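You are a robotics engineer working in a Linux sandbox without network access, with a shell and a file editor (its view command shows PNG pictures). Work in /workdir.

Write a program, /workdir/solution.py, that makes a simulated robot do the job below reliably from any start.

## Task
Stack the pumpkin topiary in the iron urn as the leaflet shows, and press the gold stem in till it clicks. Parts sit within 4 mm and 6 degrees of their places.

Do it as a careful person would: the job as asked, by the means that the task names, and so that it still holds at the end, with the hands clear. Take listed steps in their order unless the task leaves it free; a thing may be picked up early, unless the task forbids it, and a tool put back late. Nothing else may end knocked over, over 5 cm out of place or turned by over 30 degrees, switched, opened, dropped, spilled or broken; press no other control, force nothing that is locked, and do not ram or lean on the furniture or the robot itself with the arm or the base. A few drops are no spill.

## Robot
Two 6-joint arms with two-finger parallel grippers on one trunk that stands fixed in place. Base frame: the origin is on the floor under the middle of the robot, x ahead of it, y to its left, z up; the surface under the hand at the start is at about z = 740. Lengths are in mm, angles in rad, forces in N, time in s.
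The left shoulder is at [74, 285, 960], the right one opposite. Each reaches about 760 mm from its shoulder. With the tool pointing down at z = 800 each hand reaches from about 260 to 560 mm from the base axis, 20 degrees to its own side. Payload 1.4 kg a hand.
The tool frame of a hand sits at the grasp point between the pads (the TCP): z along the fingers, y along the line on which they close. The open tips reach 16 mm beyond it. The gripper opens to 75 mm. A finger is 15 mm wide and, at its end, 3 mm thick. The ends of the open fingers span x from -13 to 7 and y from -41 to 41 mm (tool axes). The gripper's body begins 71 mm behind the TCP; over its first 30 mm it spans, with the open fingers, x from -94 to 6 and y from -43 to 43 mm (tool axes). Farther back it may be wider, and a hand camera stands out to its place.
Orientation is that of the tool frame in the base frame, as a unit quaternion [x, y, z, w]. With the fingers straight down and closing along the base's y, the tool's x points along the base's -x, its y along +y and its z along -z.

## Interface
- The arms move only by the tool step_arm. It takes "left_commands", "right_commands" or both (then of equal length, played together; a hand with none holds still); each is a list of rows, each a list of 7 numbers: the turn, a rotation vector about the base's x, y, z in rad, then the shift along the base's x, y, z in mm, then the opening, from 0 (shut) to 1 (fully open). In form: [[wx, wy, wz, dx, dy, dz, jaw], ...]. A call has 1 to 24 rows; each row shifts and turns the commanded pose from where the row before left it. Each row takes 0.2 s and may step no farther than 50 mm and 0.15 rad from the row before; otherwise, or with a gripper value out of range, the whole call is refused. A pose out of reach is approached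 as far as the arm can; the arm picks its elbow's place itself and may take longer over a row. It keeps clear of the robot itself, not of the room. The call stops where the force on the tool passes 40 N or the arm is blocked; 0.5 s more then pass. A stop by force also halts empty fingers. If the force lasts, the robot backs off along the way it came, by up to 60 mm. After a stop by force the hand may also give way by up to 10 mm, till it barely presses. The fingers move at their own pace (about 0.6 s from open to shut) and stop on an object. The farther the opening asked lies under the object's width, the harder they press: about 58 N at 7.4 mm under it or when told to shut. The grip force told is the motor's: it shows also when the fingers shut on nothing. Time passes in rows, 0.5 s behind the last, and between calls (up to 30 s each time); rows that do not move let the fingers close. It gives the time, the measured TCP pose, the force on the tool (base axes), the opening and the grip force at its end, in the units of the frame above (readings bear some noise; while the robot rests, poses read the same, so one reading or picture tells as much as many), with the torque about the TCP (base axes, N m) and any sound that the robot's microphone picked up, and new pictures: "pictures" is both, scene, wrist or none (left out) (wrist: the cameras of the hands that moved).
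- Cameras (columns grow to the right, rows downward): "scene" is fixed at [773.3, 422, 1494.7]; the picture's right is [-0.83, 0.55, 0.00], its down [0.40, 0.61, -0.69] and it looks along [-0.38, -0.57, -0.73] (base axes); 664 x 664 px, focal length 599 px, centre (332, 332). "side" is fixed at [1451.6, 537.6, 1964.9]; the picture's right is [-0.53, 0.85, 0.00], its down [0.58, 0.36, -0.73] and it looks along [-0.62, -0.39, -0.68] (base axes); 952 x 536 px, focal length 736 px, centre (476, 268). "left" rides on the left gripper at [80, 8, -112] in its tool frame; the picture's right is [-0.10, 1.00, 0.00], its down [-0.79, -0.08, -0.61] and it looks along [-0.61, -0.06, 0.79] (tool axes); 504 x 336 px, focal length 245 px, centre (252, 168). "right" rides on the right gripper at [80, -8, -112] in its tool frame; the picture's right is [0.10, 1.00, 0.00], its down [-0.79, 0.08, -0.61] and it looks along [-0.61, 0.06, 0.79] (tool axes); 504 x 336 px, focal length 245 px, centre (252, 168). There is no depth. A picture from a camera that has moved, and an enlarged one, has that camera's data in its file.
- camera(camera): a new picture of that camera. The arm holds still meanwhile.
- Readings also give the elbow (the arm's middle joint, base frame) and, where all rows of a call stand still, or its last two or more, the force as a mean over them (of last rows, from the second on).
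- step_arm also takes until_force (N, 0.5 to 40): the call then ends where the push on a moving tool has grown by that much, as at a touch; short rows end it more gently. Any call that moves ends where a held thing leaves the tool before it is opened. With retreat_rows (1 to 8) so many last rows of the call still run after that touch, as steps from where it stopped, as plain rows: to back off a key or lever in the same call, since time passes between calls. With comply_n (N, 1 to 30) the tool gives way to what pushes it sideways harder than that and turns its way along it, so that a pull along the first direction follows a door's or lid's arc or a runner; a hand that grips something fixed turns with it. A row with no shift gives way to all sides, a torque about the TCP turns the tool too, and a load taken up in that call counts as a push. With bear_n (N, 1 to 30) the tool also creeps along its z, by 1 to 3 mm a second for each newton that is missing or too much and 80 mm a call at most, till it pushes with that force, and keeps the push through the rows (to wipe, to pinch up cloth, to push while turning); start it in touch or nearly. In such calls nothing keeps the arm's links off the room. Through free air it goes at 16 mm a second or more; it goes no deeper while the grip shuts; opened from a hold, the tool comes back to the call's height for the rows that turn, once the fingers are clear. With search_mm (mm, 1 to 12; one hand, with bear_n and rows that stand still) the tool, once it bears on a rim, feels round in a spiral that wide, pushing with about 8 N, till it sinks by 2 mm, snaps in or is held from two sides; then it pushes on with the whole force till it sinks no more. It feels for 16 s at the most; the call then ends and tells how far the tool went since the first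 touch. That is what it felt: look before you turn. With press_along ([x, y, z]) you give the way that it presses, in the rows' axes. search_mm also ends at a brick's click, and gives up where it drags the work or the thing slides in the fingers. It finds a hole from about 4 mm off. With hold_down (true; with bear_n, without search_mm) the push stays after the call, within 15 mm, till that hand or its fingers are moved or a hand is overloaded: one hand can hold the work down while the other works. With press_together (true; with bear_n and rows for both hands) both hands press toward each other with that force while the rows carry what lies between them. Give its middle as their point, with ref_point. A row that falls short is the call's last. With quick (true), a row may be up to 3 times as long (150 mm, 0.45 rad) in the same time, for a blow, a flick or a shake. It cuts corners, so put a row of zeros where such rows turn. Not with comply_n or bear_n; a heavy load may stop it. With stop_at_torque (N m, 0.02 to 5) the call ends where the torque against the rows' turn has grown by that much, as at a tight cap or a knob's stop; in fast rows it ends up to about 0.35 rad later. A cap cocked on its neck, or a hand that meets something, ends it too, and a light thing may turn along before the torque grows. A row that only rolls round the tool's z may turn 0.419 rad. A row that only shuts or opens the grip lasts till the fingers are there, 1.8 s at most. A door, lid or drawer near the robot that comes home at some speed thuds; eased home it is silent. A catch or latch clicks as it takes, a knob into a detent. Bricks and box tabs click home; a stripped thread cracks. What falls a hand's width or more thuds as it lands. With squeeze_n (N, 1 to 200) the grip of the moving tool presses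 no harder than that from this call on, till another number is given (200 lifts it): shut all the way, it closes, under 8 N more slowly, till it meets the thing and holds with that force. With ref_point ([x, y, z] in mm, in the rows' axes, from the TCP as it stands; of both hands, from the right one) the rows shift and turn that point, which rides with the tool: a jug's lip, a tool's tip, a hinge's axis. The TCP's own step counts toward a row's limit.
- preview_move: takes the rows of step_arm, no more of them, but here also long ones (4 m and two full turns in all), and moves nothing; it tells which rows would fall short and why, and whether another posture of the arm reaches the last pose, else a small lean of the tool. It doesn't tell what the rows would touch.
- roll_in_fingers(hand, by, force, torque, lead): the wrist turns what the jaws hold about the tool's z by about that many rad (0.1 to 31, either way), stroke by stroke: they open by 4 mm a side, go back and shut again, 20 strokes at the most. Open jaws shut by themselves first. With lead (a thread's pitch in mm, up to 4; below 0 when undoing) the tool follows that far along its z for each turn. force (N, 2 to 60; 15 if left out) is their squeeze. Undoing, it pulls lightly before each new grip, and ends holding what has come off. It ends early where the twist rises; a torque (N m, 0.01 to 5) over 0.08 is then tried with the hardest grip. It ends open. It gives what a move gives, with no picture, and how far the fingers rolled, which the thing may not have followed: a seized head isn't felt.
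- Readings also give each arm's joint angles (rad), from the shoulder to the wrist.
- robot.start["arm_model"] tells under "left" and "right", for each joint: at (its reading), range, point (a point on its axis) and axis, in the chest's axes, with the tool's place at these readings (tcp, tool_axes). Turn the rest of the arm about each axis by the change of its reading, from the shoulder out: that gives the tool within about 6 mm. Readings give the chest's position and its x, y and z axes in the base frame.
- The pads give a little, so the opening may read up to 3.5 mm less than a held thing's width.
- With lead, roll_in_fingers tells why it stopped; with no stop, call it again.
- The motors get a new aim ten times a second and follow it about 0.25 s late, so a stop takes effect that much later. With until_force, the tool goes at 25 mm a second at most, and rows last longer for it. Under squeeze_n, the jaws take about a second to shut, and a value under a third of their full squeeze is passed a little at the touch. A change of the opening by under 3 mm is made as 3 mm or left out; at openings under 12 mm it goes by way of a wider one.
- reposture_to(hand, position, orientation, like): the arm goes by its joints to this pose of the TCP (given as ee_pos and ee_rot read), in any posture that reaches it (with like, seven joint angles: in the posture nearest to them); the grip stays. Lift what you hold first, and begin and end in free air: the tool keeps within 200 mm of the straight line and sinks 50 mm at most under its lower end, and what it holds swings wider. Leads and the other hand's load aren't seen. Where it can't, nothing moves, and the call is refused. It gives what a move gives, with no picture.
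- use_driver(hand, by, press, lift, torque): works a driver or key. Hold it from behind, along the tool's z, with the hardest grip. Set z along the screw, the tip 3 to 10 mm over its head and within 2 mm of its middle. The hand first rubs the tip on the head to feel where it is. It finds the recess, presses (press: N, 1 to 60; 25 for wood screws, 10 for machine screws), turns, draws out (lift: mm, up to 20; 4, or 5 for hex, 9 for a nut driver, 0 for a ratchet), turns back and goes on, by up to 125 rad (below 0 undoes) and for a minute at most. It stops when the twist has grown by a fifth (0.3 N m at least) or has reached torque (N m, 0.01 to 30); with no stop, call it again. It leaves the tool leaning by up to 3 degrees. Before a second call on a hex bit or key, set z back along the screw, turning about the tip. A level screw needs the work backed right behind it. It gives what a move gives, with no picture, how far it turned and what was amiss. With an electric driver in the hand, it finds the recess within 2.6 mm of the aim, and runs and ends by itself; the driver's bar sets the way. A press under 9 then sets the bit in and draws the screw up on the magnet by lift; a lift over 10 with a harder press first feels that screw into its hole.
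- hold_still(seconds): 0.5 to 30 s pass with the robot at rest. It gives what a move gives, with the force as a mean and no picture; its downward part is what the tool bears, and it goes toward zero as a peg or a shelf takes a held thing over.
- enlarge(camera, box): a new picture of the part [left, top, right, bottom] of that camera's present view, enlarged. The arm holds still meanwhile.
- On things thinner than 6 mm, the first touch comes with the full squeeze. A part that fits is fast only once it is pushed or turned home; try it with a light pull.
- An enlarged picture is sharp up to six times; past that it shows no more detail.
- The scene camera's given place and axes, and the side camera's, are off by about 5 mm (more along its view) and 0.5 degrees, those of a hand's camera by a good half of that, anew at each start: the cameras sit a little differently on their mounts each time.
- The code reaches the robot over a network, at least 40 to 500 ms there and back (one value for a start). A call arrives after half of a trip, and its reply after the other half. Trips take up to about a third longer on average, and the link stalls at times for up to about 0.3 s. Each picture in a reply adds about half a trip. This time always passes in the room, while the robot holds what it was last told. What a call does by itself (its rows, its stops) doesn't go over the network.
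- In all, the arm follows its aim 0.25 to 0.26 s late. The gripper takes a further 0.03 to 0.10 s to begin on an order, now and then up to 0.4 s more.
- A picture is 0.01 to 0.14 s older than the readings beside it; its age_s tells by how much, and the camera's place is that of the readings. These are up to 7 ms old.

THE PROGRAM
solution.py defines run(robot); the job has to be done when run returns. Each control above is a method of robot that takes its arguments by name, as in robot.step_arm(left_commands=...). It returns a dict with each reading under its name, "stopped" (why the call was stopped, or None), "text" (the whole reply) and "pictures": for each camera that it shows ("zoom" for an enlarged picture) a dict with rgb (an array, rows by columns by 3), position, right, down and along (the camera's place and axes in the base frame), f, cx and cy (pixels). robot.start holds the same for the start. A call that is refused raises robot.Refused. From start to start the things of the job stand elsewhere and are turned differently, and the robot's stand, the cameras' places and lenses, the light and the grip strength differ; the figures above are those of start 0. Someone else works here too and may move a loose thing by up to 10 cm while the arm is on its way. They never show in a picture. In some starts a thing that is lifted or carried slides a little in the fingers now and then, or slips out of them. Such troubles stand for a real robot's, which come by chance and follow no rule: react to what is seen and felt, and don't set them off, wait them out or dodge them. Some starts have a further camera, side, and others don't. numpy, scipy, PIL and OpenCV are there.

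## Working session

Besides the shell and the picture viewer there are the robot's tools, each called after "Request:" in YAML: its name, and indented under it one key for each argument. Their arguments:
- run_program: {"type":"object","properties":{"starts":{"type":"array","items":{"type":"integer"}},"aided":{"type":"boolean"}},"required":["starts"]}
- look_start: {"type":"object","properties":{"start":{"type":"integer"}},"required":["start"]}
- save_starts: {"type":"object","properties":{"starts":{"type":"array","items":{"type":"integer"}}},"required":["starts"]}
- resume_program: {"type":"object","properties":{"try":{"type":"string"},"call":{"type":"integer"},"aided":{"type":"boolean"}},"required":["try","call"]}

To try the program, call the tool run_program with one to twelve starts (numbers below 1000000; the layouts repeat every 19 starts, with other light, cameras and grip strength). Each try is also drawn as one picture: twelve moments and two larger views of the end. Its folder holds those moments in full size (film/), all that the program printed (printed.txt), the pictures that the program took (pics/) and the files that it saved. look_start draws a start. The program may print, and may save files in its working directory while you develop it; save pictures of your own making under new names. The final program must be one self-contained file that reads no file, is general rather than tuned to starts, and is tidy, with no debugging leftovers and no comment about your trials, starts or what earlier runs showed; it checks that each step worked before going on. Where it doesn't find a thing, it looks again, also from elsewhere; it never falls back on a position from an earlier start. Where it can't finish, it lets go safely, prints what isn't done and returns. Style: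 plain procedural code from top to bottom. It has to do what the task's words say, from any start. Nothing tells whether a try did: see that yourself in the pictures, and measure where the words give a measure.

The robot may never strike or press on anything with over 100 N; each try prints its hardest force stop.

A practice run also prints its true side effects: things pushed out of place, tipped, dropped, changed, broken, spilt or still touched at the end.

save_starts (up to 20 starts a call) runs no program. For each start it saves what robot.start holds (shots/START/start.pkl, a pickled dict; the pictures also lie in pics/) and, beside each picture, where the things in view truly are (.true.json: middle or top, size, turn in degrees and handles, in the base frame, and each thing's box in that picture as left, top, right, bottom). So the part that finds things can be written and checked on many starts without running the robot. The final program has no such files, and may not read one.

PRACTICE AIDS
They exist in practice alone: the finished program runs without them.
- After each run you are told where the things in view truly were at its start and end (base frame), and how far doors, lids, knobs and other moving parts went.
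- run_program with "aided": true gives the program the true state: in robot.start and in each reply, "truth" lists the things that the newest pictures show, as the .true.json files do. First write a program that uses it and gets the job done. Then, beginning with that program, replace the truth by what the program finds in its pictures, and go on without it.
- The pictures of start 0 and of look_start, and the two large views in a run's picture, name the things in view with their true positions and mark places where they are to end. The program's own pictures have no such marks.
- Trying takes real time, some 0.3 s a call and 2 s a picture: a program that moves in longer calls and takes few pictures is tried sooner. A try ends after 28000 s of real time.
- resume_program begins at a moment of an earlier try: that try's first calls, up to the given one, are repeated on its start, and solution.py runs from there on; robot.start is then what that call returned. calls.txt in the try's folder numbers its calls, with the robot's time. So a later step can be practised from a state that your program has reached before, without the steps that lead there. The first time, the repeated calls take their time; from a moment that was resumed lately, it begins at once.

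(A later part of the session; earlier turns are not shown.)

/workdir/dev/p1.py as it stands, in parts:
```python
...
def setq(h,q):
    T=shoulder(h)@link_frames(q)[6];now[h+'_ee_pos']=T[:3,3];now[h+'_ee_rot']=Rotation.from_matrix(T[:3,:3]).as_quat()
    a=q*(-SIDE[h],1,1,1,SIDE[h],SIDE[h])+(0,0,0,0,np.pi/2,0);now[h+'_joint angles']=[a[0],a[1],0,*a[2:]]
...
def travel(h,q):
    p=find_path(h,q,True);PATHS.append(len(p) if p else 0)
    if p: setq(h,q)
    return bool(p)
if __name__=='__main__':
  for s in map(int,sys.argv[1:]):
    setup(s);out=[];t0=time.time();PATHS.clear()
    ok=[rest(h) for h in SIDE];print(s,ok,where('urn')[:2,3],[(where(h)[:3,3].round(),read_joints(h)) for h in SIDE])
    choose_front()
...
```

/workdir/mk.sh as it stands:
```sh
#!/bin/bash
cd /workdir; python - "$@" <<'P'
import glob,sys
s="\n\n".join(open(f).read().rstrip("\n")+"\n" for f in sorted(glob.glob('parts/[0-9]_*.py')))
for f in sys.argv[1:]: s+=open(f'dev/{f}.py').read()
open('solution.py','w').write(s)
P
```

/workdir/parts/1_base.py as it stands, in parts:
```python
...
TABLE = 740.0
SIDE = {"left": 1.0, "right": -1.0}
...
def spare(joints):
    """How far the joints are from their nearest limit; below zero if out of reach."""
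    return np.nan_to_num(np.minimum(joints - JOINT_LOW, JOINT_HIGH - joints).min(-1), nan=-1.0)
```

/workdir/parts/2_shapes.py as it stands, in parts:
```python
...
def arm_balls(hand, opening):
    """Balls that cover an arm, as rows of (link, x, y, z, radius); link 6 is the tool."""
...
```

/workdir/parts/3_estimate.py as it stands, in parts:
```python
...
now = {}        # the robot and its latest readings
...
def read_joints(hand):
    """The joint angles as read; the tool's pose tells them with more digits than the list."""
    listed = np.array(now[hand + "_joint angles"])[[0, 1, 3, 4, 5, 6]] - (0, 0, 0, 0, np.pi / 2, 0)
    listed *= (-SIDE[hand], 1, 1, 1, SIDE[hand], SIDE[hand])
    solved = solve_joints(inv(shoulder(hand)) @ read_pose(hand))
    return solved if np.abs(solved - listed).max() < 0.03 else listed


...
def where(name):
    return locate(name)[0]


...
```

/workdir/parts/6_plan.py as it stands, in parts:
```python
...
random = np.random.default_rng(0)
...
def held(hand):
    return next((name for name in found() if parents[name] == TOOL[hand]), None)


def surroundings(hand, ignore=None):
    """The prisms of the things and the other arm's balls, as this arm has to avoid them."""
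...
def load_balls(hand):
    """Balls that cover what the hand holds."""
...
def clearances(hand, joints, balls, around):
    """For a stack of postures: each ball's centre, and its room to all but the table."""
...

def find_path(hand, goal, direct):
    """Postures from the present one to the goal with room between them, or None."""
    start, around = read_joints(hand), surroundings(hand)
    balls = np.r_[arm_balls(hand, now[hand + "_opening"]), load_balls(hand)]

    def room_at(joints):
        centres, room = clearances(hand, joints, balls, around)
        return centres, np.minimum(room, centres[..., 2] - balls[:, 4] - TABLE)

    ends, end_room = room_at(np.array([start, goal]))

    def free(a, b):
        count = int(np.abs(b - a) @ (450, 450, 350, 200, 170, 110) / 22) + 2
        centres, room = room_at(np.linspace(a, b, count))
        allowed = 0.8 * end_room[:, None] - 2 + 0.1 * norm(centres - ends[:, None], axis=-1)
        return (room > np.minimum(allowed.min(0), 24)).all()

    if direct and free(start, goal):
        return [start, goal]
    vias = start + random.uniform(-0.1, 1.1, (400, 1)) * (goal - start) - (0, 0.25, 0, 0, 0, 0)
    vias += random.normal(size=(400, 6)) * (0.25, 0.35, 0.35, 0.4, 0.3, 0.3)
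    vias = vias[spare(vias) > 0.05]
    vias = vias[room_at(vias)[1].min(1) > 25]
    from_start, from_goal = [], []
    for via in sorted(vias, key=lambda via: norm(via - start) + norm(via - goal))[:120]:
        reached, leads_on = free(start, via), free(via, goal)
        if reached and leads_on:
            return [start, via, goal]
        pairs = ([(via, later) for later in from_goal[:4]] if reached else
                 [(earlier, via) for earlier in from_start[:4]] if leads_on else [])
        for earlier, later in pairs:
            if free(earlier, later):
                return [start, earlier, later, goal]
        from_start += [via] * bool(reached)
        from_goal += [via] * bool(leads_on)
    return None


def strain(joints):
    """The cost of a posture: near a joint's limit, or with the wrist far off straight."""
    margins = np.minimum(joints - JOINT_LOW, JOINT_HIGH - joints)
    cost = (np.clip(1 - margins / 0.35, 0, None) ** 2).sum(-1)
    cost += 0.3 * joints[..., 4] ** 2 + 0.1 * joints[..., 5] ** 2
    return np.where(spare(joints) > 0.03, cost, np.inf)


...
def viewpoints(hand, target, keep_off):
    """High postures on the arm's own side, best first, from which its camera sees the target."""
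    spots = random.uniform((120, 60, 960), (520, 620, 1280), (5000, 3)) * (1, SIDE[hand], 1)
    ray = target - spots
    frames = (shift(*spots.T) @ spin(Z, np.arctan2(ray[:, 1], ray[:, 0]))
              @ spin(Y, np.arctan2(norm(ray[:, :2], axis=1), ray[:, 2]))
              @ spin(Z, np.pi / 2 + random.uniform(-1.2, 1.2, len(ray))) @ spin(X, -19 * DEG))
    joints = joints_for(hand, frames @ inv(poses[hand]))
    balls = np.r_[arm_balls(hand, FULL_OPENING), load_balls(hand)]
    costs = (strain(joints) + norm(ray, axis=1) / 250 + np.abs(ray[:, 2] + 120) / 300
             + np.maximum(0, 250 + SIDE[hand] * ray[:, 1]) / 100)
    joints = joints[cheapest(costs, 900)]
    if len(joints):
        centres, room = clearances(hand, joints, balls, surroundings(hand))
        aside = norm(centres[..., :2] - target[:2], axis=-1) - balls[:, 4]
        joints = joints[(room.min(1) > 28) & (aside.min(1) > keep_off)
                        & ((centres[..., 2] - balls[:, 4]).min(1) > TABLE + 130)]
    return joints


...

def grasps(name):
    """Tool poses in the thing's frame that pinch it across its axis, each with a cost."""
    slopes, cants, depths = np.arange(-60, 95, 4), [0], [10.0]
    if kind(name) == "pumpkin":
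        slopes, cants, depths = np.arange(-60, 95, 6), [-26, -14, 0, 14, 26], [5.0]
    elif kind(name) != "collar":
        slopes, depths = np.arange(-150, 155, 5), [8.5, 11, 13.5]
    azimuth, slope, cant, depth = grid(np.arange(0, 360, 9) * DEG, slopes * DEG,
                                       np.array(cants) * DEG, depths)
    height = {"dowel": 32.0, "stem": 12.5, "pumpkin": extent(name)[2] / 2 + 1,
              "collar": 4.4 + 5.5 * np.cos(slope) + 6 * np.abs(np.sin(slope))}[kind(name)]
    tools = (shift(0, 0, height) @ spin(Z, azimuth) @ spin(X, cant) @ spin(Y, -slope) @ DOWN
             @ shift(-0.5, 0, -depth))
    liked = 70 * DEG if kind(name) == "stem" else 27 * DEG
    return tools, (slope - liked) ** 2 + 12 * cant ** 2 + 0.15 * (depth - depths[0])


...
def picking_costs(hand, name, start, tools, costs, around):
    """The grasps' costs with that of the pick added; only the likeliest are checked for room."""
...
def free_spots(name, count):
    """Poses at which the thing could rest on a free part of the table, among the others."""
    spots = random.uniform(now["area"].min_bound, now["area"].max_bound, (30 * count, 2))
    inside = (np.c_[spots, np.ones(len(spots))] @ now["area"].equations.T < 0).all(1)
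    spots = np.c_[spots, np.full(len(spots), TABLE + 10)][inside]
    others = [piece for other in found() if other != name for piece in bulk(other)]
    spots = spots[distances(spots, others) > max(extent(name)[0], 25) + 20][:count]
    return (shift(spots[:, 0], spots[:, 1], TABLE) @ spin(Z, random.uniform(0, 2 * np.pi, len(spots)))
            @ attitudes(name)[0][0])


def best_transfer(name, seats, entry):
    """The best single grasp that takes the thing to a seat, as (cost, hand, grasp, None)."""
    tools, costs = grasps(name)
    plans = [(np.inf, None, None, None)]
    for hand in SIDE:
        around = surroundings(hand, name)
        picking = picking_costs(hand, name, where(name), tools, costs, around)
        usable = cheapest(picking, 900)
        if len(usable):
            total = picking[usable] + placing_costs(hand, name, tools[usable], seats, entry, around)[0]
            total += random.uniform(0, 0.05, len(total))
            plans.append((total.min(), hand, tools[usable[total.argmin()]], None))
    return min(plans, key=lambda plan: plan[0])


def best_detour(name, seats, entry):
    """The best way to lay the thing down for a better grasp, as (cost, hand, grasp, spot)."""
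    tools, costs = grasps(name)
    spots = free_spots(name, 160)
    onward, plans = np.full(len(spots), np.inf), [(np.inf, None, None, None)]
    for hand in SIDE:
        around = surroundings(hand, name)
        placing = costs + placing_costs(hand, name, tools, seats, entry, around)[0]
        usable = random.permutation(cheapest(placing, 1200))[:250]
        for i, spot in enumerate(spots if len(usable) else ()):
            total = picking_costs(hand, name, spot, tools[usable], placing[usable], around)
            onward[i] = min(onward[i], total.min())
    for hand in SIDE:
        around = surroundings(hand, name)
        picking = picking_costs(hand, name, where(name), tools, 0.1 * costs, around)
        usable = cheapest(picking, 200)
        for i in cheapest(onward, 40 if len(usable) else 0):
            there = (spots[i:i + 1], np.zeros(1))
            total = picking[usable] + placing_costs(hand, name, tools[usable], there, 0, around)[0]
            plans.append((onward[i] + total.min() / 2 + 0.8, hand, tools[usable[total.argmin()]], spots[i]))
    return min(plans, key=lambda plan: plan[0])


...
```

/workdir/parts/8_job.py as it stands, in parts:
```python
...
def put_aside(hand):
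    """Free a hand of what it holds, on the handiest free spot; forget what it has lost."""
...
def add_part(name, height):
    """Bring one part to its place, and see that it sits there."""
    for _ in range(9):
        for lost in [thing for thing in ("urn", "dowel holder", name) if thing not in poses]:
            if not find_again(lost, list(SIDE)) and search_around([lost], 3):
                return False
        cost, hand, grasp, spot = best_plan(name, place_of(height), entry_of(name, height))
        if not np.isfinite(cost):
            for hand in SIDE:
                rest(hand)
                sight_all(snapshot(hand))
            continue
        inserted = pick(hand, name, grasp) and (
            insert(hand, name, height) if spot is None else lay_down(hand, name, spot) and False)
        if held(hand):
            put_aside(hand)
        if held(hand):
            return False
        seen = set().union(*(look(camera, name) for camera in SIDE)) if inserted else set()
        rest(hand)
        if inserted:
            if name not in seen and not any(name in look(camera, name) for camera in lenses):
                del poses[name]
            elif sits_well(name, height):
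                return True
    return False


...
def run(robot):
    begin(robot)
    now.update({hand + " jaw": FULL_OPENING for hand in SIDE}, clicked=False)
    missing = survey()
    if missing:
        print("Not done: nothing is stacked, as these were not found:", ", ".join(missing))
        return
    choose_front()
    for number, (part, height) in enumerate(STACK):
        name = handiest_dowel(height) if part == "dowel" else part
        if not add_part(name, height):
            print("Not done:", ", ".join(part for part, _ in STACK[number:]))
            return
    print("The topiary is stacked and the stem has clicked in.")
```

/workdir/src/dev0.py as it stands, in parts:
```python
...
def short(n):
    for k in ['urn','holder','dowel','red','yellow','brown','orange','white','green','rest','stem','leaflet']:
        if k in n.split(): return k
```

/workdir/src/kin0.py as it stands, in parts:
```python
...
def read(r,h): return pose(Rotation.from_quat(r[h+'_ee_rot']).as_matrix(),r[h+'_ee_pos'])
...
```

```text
  15s sec r0.0/25 | red l0.0/27 | ora r0.0/24 | thi r0.0/25 | yel l0.0/24 | whi l0.0/29 | fir l0.0/25 | bro l0.0/27 | gre r0.1/29 | gol r4.4/100 22232242232232232232342232232233
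5 [True, True] [334. 111.] [(([148., 417., 990.]), ([ 0.63, -0.27,  2.2 ,  1.45, -0.83, -1.42])), (([ 203., -215.,  976.]), ([ 0.64, -0.49,  2.44,  0.4 ,  0.4 ,  0.29]))]
  13s sec r0.0/25 | red l0.0/27 | ora r0.0/29 | thi r0.0/25 | yel l0.0/27 | whi r0.0/36 | fir r0.0/29 | bro l0.0/27 | gre l0.0/24 | gol r2.3/115 r0.9/95 22232232232232232332232232232222232
6 [True, True] [437.  42.] [(([191., 325., 964.]), ([-0.13, -0.84,  2.62,  0.52, -0.49, -0.6 ])), (([ 175., -223.,  980.]), ([ 0.78, -0.64,  2.52,  0.37, -0.06,  0.12]))]
  13s fir r0.0/25 | red l0.0/27 | ora r0.0/29 | thi r0.0/25 | yel l0.0/24 | whi r0.1/29 | sec r0.0/29 | bro l0.0/27 | gre l0.0/29 | gol r4.7/110 r0.8/95 22232232232232232232242242332322233
7 [True, True] [469.  87.] [(([196., 347., 975.]), ([-0.07, -0.87,  2.62,  0.54, -0.42, -0.71])), (([ 217., -169.,  962.]), ([ 0.97, -0.31,  2.48,  0.05, -0.3 ,  0.27]))]
  10s fir r0.0/29 | red l0.0/27 | ora r0.0/29 | thi r0.1/35 | yel l0.0/27 | whi l0.0/29 | sec r0.1/40 | bro l0.0/27 | gre l0.0/29 | gol r1.0/90 22232242232232232242232232342233
8 [True, True] [352.  31.] [(([173., 342., 969.]), ([ 0.05, -0.79,  2.53,  0.85, -0.75, -0.87])), (([ 198., -279.,  982.]), ([ 0.89, -0.99,  2.73,  0.45, -0.05,  0.76]))]
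  11s thi r0.0/25 | red l0.0/24 | ora r0.0/29 | fir r0.0/25 | yel l0.0/27 | whi l0.0/24 | sec r0.0/25 | bro l0.0/27 | gre r0.0/29 | gol l1.9/100 22232232222242232232242232332332
9 [True, True] [377.   9.] [(([178., 313., 976.]), ([-0.69, -1.15,  2.74,  0.6 , -0.04, -0.72])), (([ 202., -288.,  960.]), ([ 0.39, -0.76,  2.62,  0.45,  0.43,  0.55]))]
  13s fir r0.0/25 | red l0.2/19 | ora r0.0/24 | sec r0.1/19 | yel l0.0/32 | whi l0.0/24 | thi l0.5/50 PATH011 | bro r0.0/27 | gre l0.0/29 | gol r1.6/115 r0.6/90 22232332232232232232022332242322232
10 [True, True] [570.   2.] [(([326., 249., 974.]), ([-0.57, -0.21,  2.48, -0.12,  0.05, -0.84])), (([ 356., -273.,  965.]), ([ 0.47, -0.19,  2.62, -0.35,  0.1 ,  1.13]))]
  11s thi r0.1/35 | red l0.0/36 | ora r0.1/36 | sec r0.2/40 | yel l0.1/40 | whi l0.1/42 | fir l0.2/45 PATH011 | bro l0.2/44 | gre r0.1/48 | gol r2.4/145 r0.8/90 22232232232232232232022242232232242
11 [True, True] [467. 272.] [(([179., 522., 981.]), ([ 0.94, -0.17,  2.12,  1.19, -0.89, -1.71])), (([388., -84., 965.]), ([ 0.85,  0.17,  2.22, -0.3 ,  0.18,  1.08]))]
  21s fir r0.6/54 | red l0.0/27 | ora r1.9/60 | thi l0.1/35 PATH011 | yel l0.0/24 | whi r0.8/24 l0.0/24 | sec l0.2/40 PATH011 | bro l0.1/40 | gre l0.3/48 PATH011 | gol r2.7/59 r1.0/90 22232332232032232222442022432022232243
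12 [True, True] [515.  83.] [(([247., 331., 965.]), ([-0.18, -0.63,  2.62,  0.24, -0.31, -0.69])), (([ 280., -186.,  965.]), ([ 0.88, -0.2 ,  2.52, -0.19, -0.27,  0.71]))]
  11s thi r0.1/35 | red l0.2/24 | ora r0.0/36 | fir r0.2/40 | yel l0.0/27 | whi l0.1/36 | sec l0.0/29 PATH101 | bro l0.0/32 | gre l0.0/36 | gol l2.3/85 22222232232232232242302242242343
13 [True, True] [464.  65.] [(([217., 324., 971.]), ([-0.15, -0.68,  2.56,  0.45, -0.42, -0.59])), (([ 249., -225.,  971.]), ([ 0.57, -0.39,  2.44,  0.21,  0.2 ,  0.37]))]
  10s sec r0.0/25 | red l0.0/24 | ora r0.0/29 | fir r0.0/29 | yel l0.0/27 | whi l0.1/24 | thi r0.1/35 | bro l0.0/27 | gre l0.0/29 | gol l1.2/75 22232232232232232232232242242342
14 [True, True] [407.  23.] [(([155., 263., 965.]), ([-0.75, -0.87,  2.66,  0.45,  0.08, -0.21])), (([ 165., -252.,  965.]), ([ 0.82, -0.83,  2.66,  0.38, -0.09,  0.27]))]
  11s thi r0.0/29 | red l0.0/27 | ora r2.3/60 | fir r0.0/25 | yel l1.1/15 | whi r0.0/29 | sec r0.0/29 | bro l0.0/27 | gre l0.1/29 | gol r4.0/145 l1.0/90 22232242222242232232232232342233243
15 [True, True] [640. 107.] [(([387., 360., 960.]), ([ 0.11,  0.16,  1.94,  0.35, -0.66, -0.58])), (([ 364., -137.,  974.]), ([ 0.46,  0.24,  1.83,  0.2 ,  0.23, -0.03]))]
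  16s fir l0.1/45 PATH101 | red l0.1/40 | ora r2.0/60 | sec l0.2/45 PATH101 | yel l0.1/44 | whi l0.2/48 PATH101 | thi l0.2/50 PATH011 | bro l0.2/48 | gre l0.3/48 | gol r2.2/125 r0.9/95 22302232232402232302022232242222243
16 [True, True] [481. -14.] [(([219., 246., 968.]), ([-0.35, -0.47,  2.47,  0.29, -0.36, -0.13])), (([ 264., -285.,  960.]), ([ 0.25, -0.4 ,  2.46,  0.26,  0.44,  0.49]))]
  9s fir r0.0/29 | red l0.0/24 | ora r0.1/42 | sec r0.0/25 | yel l0.0/32 | whi l0.0/29 | thi r0.0/29 | bro l0.0/32 | gre l0.1/42 | gol r0.9/95 22232232222232232242232232342243
17 [True, True] [559.  27.] [(([322., 279., 966.]), ([-0.16, -0.09,  2.2 ,  0.26, -0.48, -0.38])), (([ 356., -268.,  965.]), ([ 0.22, -0.  ,  2.12,  0.25,  0.53,  0.54]))]
  14s sec l0.0/29 PATH101 | red l0.0/27 | ora r0.0/36 | fir l0.1/35 | yel l0.1/36 | whi l0.1/36 | thi l0.1/40 PATH101 | bro l0.1/44 | gre l0.1/42 | gol l1.2/95 22402232232342232242402242342343
18 [True, True] [483. 184.] [(([219., 445., 964.]), ([ 0.68,  0.22,  1.9 ,  1.21, -0.98, -0.93])), (([244., -97., 974.]), ([ 0.71, -0.02,  2.14,  0.14,  0.2 , -0.24]))]
  12s sec r0.1/45 | red l0.0/24 | ora r0.2/48 | fir r0.2/50 | yel l0.1/32 | whi r0.5/48 | thi l0.2/45 PATH011 | bro l0.3/40 | gre l0.0/29 | gol l3.4/135 PATH011 l1.2/100 22232232232232232232022332332022243
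```

```bash
cd /workdir; python - <<'E'
s=open('parts/6_plan.py').read()
a=s.index("def find_path");b=s.index("def strain")
s=s[:a]+'''def find_path(hand, goal, direct):
    """Postures from the present one to the goal with room between them, or None."""
    start, around = read_joints(hand), surroundings(hand)
    balls = np.r_[arm_balls(hand, now[hand + "_opening"]), load_balls(hand)]

    def room_at(joints):
        centres, room = clearances(hand, joints, balls, around)
        return centres, np.minimum(room, centres[..., 2] - balls[:, 4] - TABLE)

    ends, end_room = room_at(np.array([start, goal]))

    def roomy(joints):
        """Near the two ends the arm may be about as close to things as it is there."""
        centres, room = room_at(joints)
        away = norm(centres - ends[:, None], axis=-1)
        allowed = np.minimum(0.8 * end_room[:, None], 15) - 2 + 0.08 * away
        return (room > np.minimum(allowed.min(0), 22)).all(1)

    def length(a, b):
        return np.abs(b - a) @ (450, 450, 350, 200, 170, 110)

    def free(a, b):
        return roomy(np.linspace(a, b, int(length(a, b) / 22) + 2)).all()

    if direct and free(start, goal):
        return [start, goal]
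    vias = start + random.beta(0.5, 0.5, (1500, 1)) * (goal - start)
    vias += random.normal((0, -0.2, 0, 0, 0, 0), 0.4, (1500, 6)) * random.uniform(0.15, 1.3, (1500, 1))
    vias = vias[spare(vias) > 0.03]
    vias = vias[roomy(vias)][:300]
    trees = [[start]], [[goal]]
    for via in vias[np.argsort(length(start, vias) + length(vias, goal))]:
        joins = []
        for tree in trees:
            near = tree[:1] + sorted(tree[1:], key=lambda path: length(path[-1], via))[:2]
            joins.append(next((path + [via] for path in near if free(path[-1], via)), None))
            tree += [joins[-1]] * bool(joins[-1])
        if all(joins):
            return joins[0] + joins[1][-2::-1]
    return None


'''+s[b:]
s=s.replace("spots = random.uniform((120, 60, 960), (520, 620, 1280), (5000, 3))","spots = random.uniform((170, 60, 980), (520, 650, 1280), (5000, 3))")
s=s.replace('''    costs = (strain(joints) + norm(ray, axis=1) / 250 + np.abs(ray[:, 2] + 120) / 300
             + np.maximum(0, 250 + SIDE[hand] * ray[:, 1]) / 100)''','''    aside = np.minimum(-SIDE[hand] * ray[:, 1] - 300, SIDE[hand] * spots[:, 1] - 260)
    costs = strain(joints) + norm(ray, axis=1) / 400 + spots[:, 2] / 500 + np.maximum(-aside, 0) / 100''')
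s=s.replace('''        aside = norm(centres[..., :2] - target[:2], axis=-1) - balls[:, 4]
        joints = joints[(room.min(1) > 28) & (aside.min(1) > keep_off)''','''        apart = norm(centres[..., :2] - target[:2], axis=-1) - balls[:, 4]
        joints = joints[(room.min(1) > 36) & (apart.min(1) > keep_off)''')
open('parts/6_plan.py','w').write(s)
E
sed -i "s/;print(s,ok,where.*/;print(s,ok,where('urn')[:2,3],[where(h)[:3,3].round() for h in SIDE],end='')/" dev/p1.py
(python dev/p1.py 0 1 2 3 4 5 6 7 8 9 > dev/o1.txt 2>&1 & python dev/p1.py 10 11 12 13 14 15 16 17 18 > dev/o2.txt 2>&1; wait); cat dev/o1.txt dev/o2.txt | sed 's/array//g; s/[a-z][a-z][a-z] [lr]0\.[0-9]\/[0-9]* | //g'
```

```text
0 [True, True] [346. -91.] [([186., 255., 981.]), ([ 202., -409.,  980.])]  10s thi r2.0/25 | gol r1.2/90 22352232232332232342482232232232
1 [True, True] [424.  82.] [([243., 385., 997.]), ([ 182., -276.,  986.])]  13s gol r2.5/140 r1.5/100 22332232232232232342232242432222232
2 [True, True] [406.  93.] [([ 232.,  397., 1012.]), ([ 270., -262.,  995.])]  11s gol r1.0/90 22232252232332232232232242242232
3 [True, True] [632.   3.] [([376., 302., 997.]), ([ 437., -307.,  985.])]  15s bro l2.6/52 | gre l1.3/55 | gol r2.2/125 r0.9/90 22232242232372232232252232342222242
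4 [True, True] [317. 115.] [([233., 396., 980.]), ([ 175., -258.,  986.])]  16s gol r4.4/100 22332242232232232222252242342232
5 [True, True] [334. 111.] [([ 190.,  409., 1004.]), ([ 270., -258.,  983.])]  14s gol r2.2/115 r1.0/100 22232242222232232242232232232222232
6 [True, True] [437.  42.] [([196., 348., 997.]), ([ 202., -273., 1006.])]  15s gol r4.7/110 r0.8/95 22232232232232232232332252342322232
7 [True, True] [469.  87.] [([326., 411., 982.]), ([ 297., -264.,  991.])]  11s gol r1.1/90 22232242222332232342232232342232
8 [True, True] [352.  31.] [([ 180.,  340., 1001.]), ([ 201., -298.,  991.])]  13s gol l2.0/100 22232242222232232232252232342432
9 [True, True] [377.   9.] [([232., 325., 984.]), ([ 185., -300.,  980.])]  18s gol r1.7/119 r0.6/90 22232232232232242232452352232332342
10 [True, True] [570.   2.] [([312., 300., 984.]), ([ 370., -315.,  981.])]  11s gol r2.8/145 r0.9/90 22222232232232232232232232232232242
11 [True, True] [467. 272.] [([ 231.,  542., 1006.]), ([ 220., -264.,  991.])]  16s ora r1.9/60 | gol r2.5/59 l1.2/75 22232342222332252322332332222232433
12 [True, True] [515.  83.] [([327., 392., 983.]), ([ 382., -263.,  993.])]  11s gol l2.3/85 22262242222362232232392242232362
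13 [True, True] [464.  65.] [([ 214.,  356., 1001.]), ([ 325., -271.,  989.])]  12s gol l1.2/75 22232232232232232232232232232372
14 [True, True] [407.  23.] [([ 226.,  325., 1009.]), ([ 200., -298.,  992.])]  20s ora r2.3/60 | yel l1.1/15 | gol r2.9/145 l1.3/90 22232242222232232232232232342244233
15 [True, True] [640. 107.] [([ 459.,  414., 1001.]), ([ 429., -260.,  988.])]  19s ora r2.0/60 | gol r2.0/125 r0.8/95 22252232232452232232272242252222243
16 [True, True] [481. -14.] [([277., 284., 994.]), ([ 286., -320.,  982.])]  10s gol r0.9/95 22232232222232232242242232232243
17 [True, True] [559.  27.] [([324., 324., 997.]), ([ 395., -281.,  981.])]  20s sec l0.2/45 PATH011 | gol l1.2/90 22362232232022232242362252242362
18 [True, True] [483. 184.] [([334., 500., 982.]), ([ 187., -264.,  992.])]  18s gol l3.0/135 l0.7/90 22332242222332232232352342332552232
```

```bash
cd /workdir; python - <<'E'
s=open('parts/6_plan.py').read()
s=s.replace('''            return joins[0] + joins[1][-2::-1]
''','''            path, short = joins[0] + joins[1][-2::-1], [0]
            while short[-1] < len(path) - 1:
                last, skips = short[-1], range(len(path) - 1, short[-1] + 1, -1)
                short.append(next((i for i in skips if i - last < len(path) - 1
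                                   and free(path[last], path[i])), last + 1))
            return [path[i] for i in short]
''')
s=s.replace('''def grasps(name):
    """Tool poses in the thing's frame that pinch it across its axis, each with a cost."""''','''def grasps(hand, name):
    """Tool poses in the thing's frame that pinch it across its axis, each with a cost."""''')
s=s.replace('''    return tools, (slope - liked) ** 2 + 12 * cant ** 2 + 0.15 * (depth - depths[0])
''','''    costs = (slope - liked) ** 2 + 12 * cant ** 2 + 0.15 * (depth - depths[0])
    for grasp in now["failed"].get((hand, name), ()):
        costs += 0.5 * np.exp(-((tools - grasp)[:, :3, :3] ** 2).sum((1, 2)) / 0.4)
    return tools, costs
''')
s=s.replace('''    tools, costs = grasps(name)
    plans = [(np.inf, None, None, None)]
    for hand in SIDE:
        around = surroundings(hand, name)
''','''    plans = [(np.inf, None, None, None)]
    for hand in SIDE:
        (tools, costs), around = grasps(hand, name), surroundings(hand, name)
''')
s=s.replace("            total += random.uniform(0, 0.05, len(total))\n","")
s=s.replace('''    tools, costs = grasps(name)
    spots = free_spots(name, 160)''','''    spots = free_spots(name, 160)''')
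s=s.replace('''        around = surroundings(hand, name)
        placing = costs''','''        (tools, costs), around = grasps(hand, name), surroundings(hand, name)
        placing = costs''')
s=s.replace('''        around = surroundings(hand, name)
        picking = picking_costs(hand, name, where(name), tools, 0.1 * costs, around)''','''        (tools, costs), around = grasps(hand, name), surroundings(hand, name)
        picking = picking_costs(hand, name, where(name), tools, 0.3 * costs, around)''')
open('parts/6_plan.py','w').write(s)
s=open('parts/8_job.py').read()
s=s.replace("clicked=False)","clicked=False, failed={})")
s=s.replace('''        if held(hand):
            put_aside(hand)
''','''        if not inserted:
            now["failed"].setdefault((hand, name), []).append(grasp)
        if held(hand):
            put_aside(hand)
''')
open('parts/8_job.py','w').write(s)
s=open('dev/p1.py').read()
s=s.replace('''    now["area"]''','''    now['failed']={}
    now["area"]''')
s=s.replace("    if p: setq(h,q)\n",'''    if p: setq(h,q)
    else:
        balls=np.r_[arm_balls(h,now[h+'_opening']),load_balls(h)];J=np.linspace(read_joints(h),q,12);c,r=clearances(h,J,balls,surroundings(h))
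        print('\\n',h,J[0],J[-1]);[print(r[i].min().round(),balls[r[i].argmin()],c[i,r[i].argmin()].round()) for i in range(12)]
''')
open('dev/p1.py','w').write(s)
E
python dev/p1.py 17 12 | sed 's/array//g; s/[a-z][a-z][a-z] [lr]0\.[0-9]\/[0-9]* | //g'
```

```text
17 [True, True] [559.  27.] [([302., 333., 987.]), ([ 344., -275.,  997.])]  19s gol l1.2/90 22232232232462232232382242352352
12 [True, True] [515.  83.] [([323., 385., 992.]), ([ 316., -279.,  986.])]  13s gol l2.2/85 22232242222242232252352232242332
```

```bash
cd /workdir; python - <<'E'
s=open('parts/6_plan.py').read()
s=s.replace('''    for via in vias[np.argsort(length(start, vias) + length(vias, goal))]:
''','''    vias = vias[np.argsort(length(start, vias) + length(vias, goal))]
    for count, via in enumerate(np.r_[vias[:180:3], vias]):
''').replace("key=lambda path: length(path[-1], via))[:2]","key=lambda path: length(path[-1], via))[:2 * (count > 60)]")
open('parts/6_plan.py','w').write(s)
E
python dev/p1.py 17 12 | sed 's/array//g; s/[a-z][a-z][a-z] [lr]0\.[0-9]\/[0-9]* | //g'; ./mk.sh hooks
```

```text
17 [True, True] [559.  27.] [([302., 333., 987.]), ([ 344., -275.,  997.])]  19s gol l1.2/90 22232232232462232232382232332342
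12 [True, True] [515.  83.] [([323., 385., 992.]), ([ 316., -279.,  986.])]  12s gol l2.2/85 22232232222232232232332232232332
```

Request:
run_program:
  starts: [2,7]
  aided: true

```text
start 2: the program ran to its end; ended at 918 s after 870 calls; force stops 0; side effects: tp stem is still touched; picture: runs/010_start2/film.png
truly, at the start (base frame, mm): iron topiary urn middle [406.0, 93.0, 789.0], turned 145.0 degrees; dowel middle [423.0, -77.0, 769.0], turned -96.0 degrees; red leaf collar middle [427.0, 260.0, 747.0], turned -177.0 degrees; large orange stacking pumpkin middle [587.0, -74.0, 766.0], turned -82.0 degrees; dowel middle [417.0, -132.0, 769.0], turned -96.0 degrees; yellow leaf collar middle [577.0, 507.0, 747.0], turned 90.0 degrees; medium white stacking pumpkin middle [497.0, -148.0, 763.0], turned 91.0 degrees; dowel middle [412.0, -186.0, 769.0], turned -96.0 degrees; brown leaf collar middle [577.0, 371.0, 747.0], turned -55.0 degrees; small green stacking pumpkin middle [638.0, -161.0, 760.0], turned -108.0 degrees; gold stem middle [455.0, -299.0, 748.0], turned -163.0 degrees; dowel holder middle [417.0, -132.0, 751.0], turned -96.0 degrees; stem rest middle [510.0, -230.0, 748.0], turned -90.0 degrees
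truly, at the end (base frame, mm): iron topiary urn middle [406.0, 93.0, 789.0], turned 145.0 degrees; dowel middle [407.0, 93.0, 844.0], turned -91.0 degrees; red leaf collar middle [407.0, 93.0, 845.0], turned 145.0 degrees; large orange stacking pumpkin middle [408.0, 93.0, 878.0], turned -68.0 degrees; dowel middle [409.0, 93.0, 909.0], turned -103.0 degrees; yellow leaf collar middle [409.0, 93.0, 911.0], turned 85.0 degrees; medium white stacking pumpkin middle [409.0, 93.0, 941.0], turned 76.0 degrees; dowel middle [409.0, 93.0, 969.0], turned -93.0 degrees; brown leaf collar middle [410.0, 93.0, 971.0], turned -95.0 degrees; small green stacking pumpkin middle [409.0, 93.0, 998.0], turned -69.0 degrees; gold stem middle [401.0, 93.0, 1050.0], turned 147.0 degrees; dowel holder middle [415.0, -132.0, 751.0], turned -96.0 degrees
Not done: gold stem

start 7: the program ran to its end; ended at 1276 s after 1164 calls; force stops 0; side effects: none; picture: runs/010_start7/film.png
truly, at the start (base frame, mm): iron topiary urn middle [469.0, 87.0, 789.0], turned 150.0 degrees; dowel middle [390.0, -115.0, 769.0], turned -73.0 degrees; red leaf collar middle [593.0, 408.0, 747.0], turned 56.0 degrees; large orange stacking pumpkin middle [577.0, -284.0, 766.0], turned -99.0 degrees; dowel middle [406.0, -167.0, 769.0], turned -73.0 degrees; yellow leaf collar middle [392.0, 431.0, 747.0], turned 160.0 degrees; medium white stacking pumpkin middle [326.0, 18.0, 763.0], turned -53.0 degrees; dowel middle [422.0, -220.0, 769.0], turned -73.0 degrees; brown leaf collar middle [386.0, 286.0, 747.0], turned -35.0 degrees; small green stacking pumpkin middle [269.0, -91.0, 760.0], turned -11.0 degrees; gold stem middle [563.0, -76.0, 748.0], turned 5.0 degrees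; stem rest middle [410.0, -330.0, 748.0], turned -90.0 degrees; dowel holder middle [406.0, -167.0, 751.0], turned -73.0 degrees
truly, at the end (base frame, mm): iron topiary urn middle [469.0, 87.0, 789.0], turned 150.0 degrees; dowel middle [473.0, 86.0, 969.0], turned -39.0 degrees; red leaf collar middle [470.0, 86.0, 845.0], turned 32.0 degrees; large orange stacking pumpkin middle [472.0, 86.0, 878.0], turned -63.0 degrees; dowel middle [472.0, 86.0, 910.0], turned -74.0 degrees; yellow leaf collar middle [473.0, 85.0, 911.0], turned 151.0 degrees; medium white stacking pumpkin middle [473.0, 85.0, 941.0], turned -29.0 degrees; dowel middle [470.0, 87.0, 844.0], turned -64.0 degrees; brown leaf collar middle [473.0, 87.0, 971.0], turned -29.0 degrees; small green stacking pumpkin middle [269.0, -91.0, 760.0], turned -11.0 degrees; gold stem middle [563.0, -76.0, 748.0], turned 5.0 degrees; dowel holder middle [406.0, -166.0, 751.0], turned -73.0 degrees; stem rest middle [410.0, -330.0, 748.0], turned -90.0 degrees
Not done: brown collar, green pumpkin, gold stem
```

```bash
cd /workdir; wc runs/010_start*/out.txt; head -150 runs/010_start2/out.txt | cut -c1-170
```

```text
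  1633  24914 142058 runs/010_start2/out.txt
  2143  32231 183086 runs/010_start7/out.txt
  3776  57145 325144 total
   0.0  > survey
   0.0    pic 1 scene None
   0.0    pic 2 right None
   0.0    pic 3 left None
   0.0    pic 4 side None
   0.0         ok  left tool sup 0.96 col 0.99 sur 1.8 sh 0.95 
   0.0         ok  right tool sup 0.97 col 0.94 sur 1.0 sh 0.93 
   0.0    pic 5 scene [292, 194, 403, 305]
   0.0         ok  red collar sup 0.74 col 0.62 sur 0.5 sh 1.00 e[-2.2 -0.8  0. ] t0/0
   0.0    - seek scene red collar = True  
   0.0    pic 6 scene [400, 102, 511, 213]
   0.0         ok  yellow collar sup 0.74 col 0.75 sur 1.3 sh 1.00 e[-2.4 -1.1 -0. ] t0/0
   0.0    - seek scene yellow collar = True  
   0.0    pic 7 scene [345, 384, 455, 495]
   0.0         ok  orange pumpkin sup 0.64 col 0.66 sur 7.1 sh 1.00 e[-1.3  1.5  0. ] t0/0
   0.0    - seek scene orange pumpkin = True  
   0.0    pic 8 scene [239, 249, 368, 378]
   0.0         ok  urn sup 0.69 col 0.80 sur 1.2 sh 1.00 e[-0.6  1.1 -0.1] t0/0
   0.0    - seek scene urn = True  
   0.0    pic 9 scene [270, 421, 381, 532]
   0.0         ok  white pumpkin sup 0.67 col 0.79 sur 1.0 sh 1.00 e[-0.2  0.8  0. ] t0/0
   0.0    - seek scene white pumpkin = True  
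   0.0    pic 10 scene [371, 454, 481, 565]
   0.0         ok  green pumpkin sup 0.72 col 0.81 sur 3.0 sh 1.00 e[-0.3  1.6  0. ] t0/0
   0.0    - seek scene green pumpkin = True  
   0.0    pic 11 scene [388, 156, 499, 267]
   0.0         ok  brown collar sup 0.71 col 0.81 sur 0.8 sh 1.00 e[-2. -1. -0.] t0/0
   0.0    - seek scene brown collar = True  
   0.0    pic 12 scene [200, 379, 355, 534]
   0.0         ok  dowel holder sup 0.98 col 0.70 sur 2.7 sh 1.00 e[-0.1  2.8 -0.2] t0/0
   0.0    - seek scene dowel holder = True  
   0.0    pic 13 scene [264, 484, 375, 595]
   0.0         ok  stem rest sup 0.93 col 0.81 sur 0.8 sh 1.00 e[-0.3  2.6 -0.1] t0/0
   0.0    - seek scene stem rest = True  
   0.0    pic 14 scene [212, 533, 323, 643]
   0.0         ok  gold stem sup 0.77 col 0.74 sur 3.5 sh 1.00 e[ 0.8  2.2 -1.5] t108/106
   0.0    - seek scene gold stem = True  
   0.0         ok  dowel holder sup 0.98 col 0.81 sur 0.7 sh 1.00 e[ 0.2  1.6 -0.2] t0/0
   0.0         ok  urn sup 0.88 col 0.85 sur 2.8 sh 1.00 e[-0.5  1.7 -0.1] t0/0
   0.0         ok  red collar sup 0.75 col 0.48 sur 3.6 sh 0.91 e[-0.9  0.6 -0. ] t0/0
   0.0         ok  yellow collar sup 0.71 col 0.70 sur 0.7 sh 1.00 e[-1.9  0.2 -0. ] t0/0
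   0.0         ok  brown collar sup 0.63 col 0.47 sur 0.2 sh 0.40 e[-1.1  0.8  0. ] t0/0
   0.0         ok  white pumpkin sup 0.90 col 0.80 sur 0.2 sh 1.00 e[ 0.1  1.7 -0. ] t0/0
   0.0         ok  dowel holder sup 0.97 col 0.75 sur 0.3 sh 1.00 e[ 0.2  2.4 -0.2] t0/0
   0.0         ok  orange pumpkin sup 0.90 col 0.68 sur 1.5 sh 0.92 e[-0.9  1.7  0. ] t0/0
   0.0         ok  white pumpkin sup 0.93 col 0.75 sur 0.2 sh 1.00 e[-0.2  2.  -0. ] t0/0
   9.8    - travel left [ 0.21 -0.65  2.41  0.89 -0.72 -1.17] = True tcp [273.1 269.2 974.3] F [0.0, 0.9, 1.1] open 75.1 
   9.8    - watch left [405.55  95.24 837.78] 190 = True  
  15.3    - travel right [ 0.95 -0.86  2.65  0.37 -0.15  0.77] = True tcp [ 247.9 -130.8  980.6] F [0.0, 0.8, 0.4] open 75.1 
  15.3    - watch right [405.55  95.24 837.78] 190 = True  
  17.4    - travel left [ 0.45 -0.12  2.13  1.07 -0.63 -1.59] = True tcp [309.  354.1 936.7] F [-1.3, -0.6, -0.8] open 75.1 
  17.4    - watch left [410. 170. 740.] 60 = True  
  17.4    pic 18 left None
  17.4         ok  left tool sup 0.96 col 1.00 sur 0.3 sh 0.97 
  17.4         ok  brown collar sup 0.69 col 0.48 sur 2.5 sh 0.20 e[-2.1  1.8  0. ] t0/0
  17.4         ok  red collar sup 0.82 col 0.51 sur 2.7 sh 0.90 e[-1.6  1.6 -0. ] t0/0
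  17.4         ok  urn sup 0.70 col 0.45 sur 4.1 sh 1.00 e[-1.   2.9 -0.1] t0/0
  17.4         ok  dowel holder sup 0.94 col 0.69 sur 1.1 sh 0.64 e[-0.5  2.8 -0.1] t0/0
  21.1    - travel left [ 0.45  0.05  2.05  1.2  -0.93 -0.84] = True tcp [299.6 293.7 960.6] F [0.1, -0.5, 0.2] open 75.1 
  21.1    - watch left [404.81  95.59 837.82] 190 = True  
  25.0    - travel right [-0.34  0.23  1.78  1.22  0.58  1.47] = True tcp [ 363.  -350.5  936.1] F [-0.8, 0.3, -0.2] open 75.1 
  25.0    - watch right [ 410. -170.  740.] 60 = True  
  25.0    pic 21 right None
  25.0         ok  right tool sup 0.90 col 0.78 sur 0.5 sh 0.96 
  25.0         ok  dowel holder sup 0.96 col 0.79 sur 1.0 sh 1.00 e[-0.5  2.9 -0.1] t0/0
  25.0         NO  urn sup 0.71 col 0.21 sur 4.6 sh 0.90 e[-1.2  2.7 -0.1] t0/0
  25.0         ok  gold stem sup 0.76 col 0.69 sur 2.2 sh 1.00 e[ 0.6  2.4 -1.7] t108/106
  25.0         ok  white pumpkin sup 0.81 col 0.67 sur 0.9 sh 1.00 e[-0.6  2.1  0. ] t0/0
  25.0         NO  orange pumpkin sup 0.78 col 0.34 sur 0.8 sh 0.77 e[-1.4  1.9  0. ] t0/0
  25.0         ok  stem rest sup 0.95 col 0.73 sur 0.6 sh 1.00 e[-0.6  2.4 -0.1] t0/0
  28.4    - travel right [ 0.32 -0.27  2.26  0.49  0.64  0.61] = True tcp [ 325.4 -129.5  972.7] F [0.3, -0.5, 0.2] open 75.1 
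  28.4    - watch right [404.79  95.3  837.82] 190 = True  
  28.4    > search_around (red collar, yellow collar, orange pumpkin, urn, white pumpkin, green pumpkin, brown collar, dowel holder, stem rest, gold stem) 1
  28.4    < search_around = ()  
  28.4    > search_around (red collar, yellow collar, orange pumpkin, urn, white pumpkin, green pumpkin, brown collar, dowel holder, gold stem) 4
  28.4    < search_around = ()  
  28.4  < survey = ()  [4.1s]
  28.4  - best_transfer gold stem (arr(2, 4, 4), [0. 0.]) 11 = (2.68, right, P[ 9.5  9.5 11.8]/85/-135, None)  
  28.4  - best_transfer gold stem (arr(2, 4, 4), [0. 0.]) 11 = (1.77, right, P[ 7.9 10.8 10.6]/80/-126, None)  
  28.4  - choose_front = None  
  28.4  - best_transfer first dowel (arr(18, 4, 4), arr(18,)) 18.30 = (0.01, right, P[-1.   3.  39.9]/155/108, None)  
  28.4  - best_transfer second dowel (arr(18, 4, 4), arr(18,)) 18.30 = (0.01, right, P[-1.8  2.5 39.9]/155/126, None)  
  28.4  - best_transfer third dowel (arr(18, 4, 4), arr(18,)) 18.30 = (0.01, right, P[-1.8  2.5 39.9]/155/126, None)  
  28.4  > add_part third dowel 79.50
  28.4    - best_transfer third dowel (arr(18, 4, 4), arr(18,)) 18.30 = (0.01, right, P[-1.8  2.5 39.9]/155/126, None)  
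  28.4    > pick right third dowel P[-1.8  2.5 39.9]/155/126
  33.5      - set_jaw right 27.80 = None tcp [ 325.5 -129.1  972.9] F [1.5, 0.3, 0.1] open 27.9 
  36.5      - travel right [ 0.56  0.49  1.87  0.33 -0.02 -0.03] = True tcp [416.4 -78.  826.4] F [-1.0, -0.5, 0.1] open 27.9 
  36.5      pic 25 right [0, 0, 504, 336]
  36.5           NO  urn sup 0.67 col 0.24 sur 12.0 sh 1.00 e[-1.2  2.4 -0.1] t0/0
  36.5           NO  red collar sup 0.61 col 0.27 sur 0.5 sh 0.35 e[-2.   1.6 -0.1] t0/0
  36.5           ok  stem rest sup 0.96 col 0.87 sur 0.4 sh 0.41 e[-0.8  2.5 -0.1] t0/0
  36.5           ok  white pumpkin sup 0.85 col 0.64 sur 1.0 sh 1.00 e[-0.9  2.2 -0. ] t0/0
  36.5           ok  first dowel sup 1.00 col 1.00 sur 0.5 sh 0.19 e[-1.   1.7  0.6] t0/0
  36.5           ok  second dowel sup 0.87 col 0.99 sur 0.2 sh 0.65 e[-0.6  2.4  0.6] t0/0
  36.5           ok  orange pumpkin sup 0.84 col 0.52 sur 4.0 sh 0.70 e[-1.4  1.9  0. ] t0/0
  36.5           ok  green pumpkin sup 0.75 col 0.53 sur 1.2 sh 1.00 e[-0.6  3.2 -0. ] t0/0
  36.5           ok  dowel holder sup 0.93 col 0.95 sur 3.2 sh 0.47 e[-0.3  2.3 -0.1] t0/0
  36.5           ok  third dowel sup 0.69 col 0.91 sur 0.4 sh 0.62 e[-0.9  1.9  0.5] t0/0
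  37.9      - reach right P[419.3 -76.7 825.9]/155/-150 2 = True miss [-0.9 -1.3  0.3  0.1  0.3  0.2] 
  40.0      - reach right P[419.3 -76.7 803.9]/155/-150 2 = True miss [-0.7  0.2  0.2  0.2  0.2  0.1] 
  40.0      pic 29 right [171, 63, 339, 175]
  40.0           ok  third dowel sup 0.76 col 0.98 sur 11.8 sh 0.66 e[-0.5  1.5  0.5] t0/0
  45.2      - reach right P[419.8 -77.1 785.9]/155/-150 = True miss [ 0.9  0.2  1.1  0.2 -0.1 -0.1] 
  47.3      - set_jaw right 0 = None tcp [418.6 -77.4 784.6] F [0.1, 1.2, 0.5] open 8.8 
  51.0      - reach right P[418.6 -77.4 824.6]/155/-150 3 = True miss [-0.4 -0.3 -0.8  0.2 -0.2  0. ] 
  51.0    < pick = True  
  51.0    > insert right third dowel 79.50
  51.0      > line_up right third dowel 79.50
  51.0        - find_path right [ 0.88  0.78  1.09  0.83 -0.13 -0.3 ] True = ([ 0.56  0.49  1.87  0.34 -0.01 -0.02], [ 0.69  0.61  1.24  0.58 -0.05 -0.12], [ 0.88  0.78  
  55.2        - travel right [ 0.88  0.78  1.09  0.83 -0.13 -0.3 ] = True tcp [404.2  92.9 897. ] F [-3.1, -3.4, -0.5] open 8.8 
  60.3        - reach right P[401.1  92.6 890.4]/155/-149 1.50 = True miss [-0.3 -1.3 -2.1 -0.1  0.2  0. ] 
  60.3        pic 47 right [34, 0, 474, 293]
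  60.3             ok  red collar sup 0.82 col 0.54 sur 2.1 sh 0.93 e[-2.1  1.7 -0.1] t0/0
  60.3             ok  yellow collar sup 0.55 col 0.57 sur 0.3 sh 1.00 e[-3.1  2.1 -0. ] t0/0
  60.3             ok  brown collar sup 0.65 col 0.39 sur 0.9 sh 1.00 e[-2.1  2.4 -0. ] t0/0
  60.3             ok  urn sup 0.83 col 0.62 sur 1.8 sh 0.77 e[-1.3  2.3 -0.1] t0/0
  60.3             ok  third dowel sup 0.87 col 0.67 sur 0.3 sh 0.69 e[-1.8  1.7  0.2] t0/0
  60.3        pic 48 left [168, 0, 372, 136]
  60.3             ok  dowel holder sup 0.97 col 0.82 sur 2.2 sh 0.75 e[-0.2  2.  -0.1] t0/0
  60.3             ok  orange pumpkin sup 0.81 col 0.92 sur 0.3 sh 0.69 e[-1.1  2.1  0. ] t0/0
  60.3             ok  white pumpkin sup 0.80 col 0.70 sur 1.1 sh 0.82 e[-0.4  2.2 -0. ] t0/0
  60.3             ok  second dowel sup 0.98 col 0.88 sur 0.1 sh 0.64 e[-0.9  2.   0.6] t0/0
  60.3             ok  first dowel sup 0.91 col 0.91 sur 0.3 sh 0.64 e[0.2 1.3 0.6] t0/0
  60.3             ok  green pumpkin sup 0.72 col 0.78 sur 1.3 sh 0.59 e[-0.4  3.4 -0. ] t0/0
  60.3             ok  stem rest sup 0.93 col 0.74 sur 1.4 sh 0.63 e[-0.4  2.3 -0.1] t0/0
  60.3             ok  gold stem sup 0.83 col 0.71 sur 1.3 sh 0.62 e[ 0.7  2.2 -2. ] t108/106
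  60.3             ok  urn sup 0.64 col 0.51 sur 3.2 sh 1.00 e[-1.4  1.8 -0.1] t0/0
  60.3             ok  third dowel sup 0.98 col 0.74 sur 0.2 sh 0.50 e[-1.5  1.6 -0.1] t0/0
  60.3        pic 49 scene [246, 250, 364, 368]
  60.3             ok  urn sup 0.67 col 0.78 sur 3.2 sh 0.90 e[-1.3  2.2 -0. ] t0/0
  60.3             ok  third dowel sup 0.82 col 0.93 sur 2.5 sh 0.41 e[-0.9  1.8 -0.2] t0/0
  62.2        - reach right P[401.6  92.9 890.8]/155/-148 1.50 = True miss [ 1.4 -0.5 -0.1 -0.2  0.   0.2] 
  62.2        pic 51 right [38, 0, 470, 288]
  62.2             ok  red collar sup 0.82 col 0.56 sur 2.1 sh 0.93 e[-2.   1.7 -0.1] t0/0
  62.2             ok  yellow collar sup 0.55 col 0.55 sur 0.8 sh 1.00 e[-3.2  2.5 -0. ] t0/0
  62.2             ok  brown collar sup 0.62 col 0.36 sur 1.1 sh 1.00 e[-2.1  2.7 -0. ] t0/0
  62.2             ok  urn sup 0.87 col 0.62 sur 0.9 sh 0.78 e[-1.1  2.2 -0. ] t0/0
  62.2             ok  third dowel sup 0.82 col 0.77 sur 0.1 sh 0.72 e[-1.3  1.4  0.3] t0/0
  62.2        pic 52 left [168, 0, 371, 135]
  62.2             ok  dowel holder sup 0.99 col 0.84 sur 0.3 sh 0.74 e[-0.5  2.1 -0.1] t0/0
  62.2             ok  orange pumpkin sup 0.80 col 0.90 sur 0.3 sh 0.74 e[-0.8  2.1  0. ] t0/0
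  62.2             ok  white pumpkin sup 0.80 col 0.69 sur 0.6 sh 0.76 e[-0.1  2.1 -0. ] t0/0
  62.2             ok  second dowel sup 0.98 col 0.90 sur 0.1 sh 0.64 e[-0.7  2.3  0.6] t0/0
  62.2             ok  first dowel sup 0.92 col 0.90 sur 0.2 sh 0.66 e[0.3 1.6 0.6] t0/0
  62.2             ok  green pumpkin sup 0.73 col 0.75 sur 0.6 sh 0.60 e[ 0.1  3.4 -0. ] t0/0
  62.2             ok  stem rest sup 0.93 col 0.76 sur 0.5 sh 0.62 e[ 0.1  2.3 -0.1] t0/0
  62.2             ok  gold stem sup 0.80 col 0.70 sur 1.7 sh 0.65 e[ 1.2  2.1 -2. ] t108/106
  62.2             ok  urn sup 0.64 col 0.50 sur 1.4 sh 0.99 e[-1.1  2.1 -0. ] t0/0
  62.2             ok  third dowel sup 0.96 col 0.73 sur 0.2 sh 0.50 e[-1.3  1.3  0.4] t0/0
```

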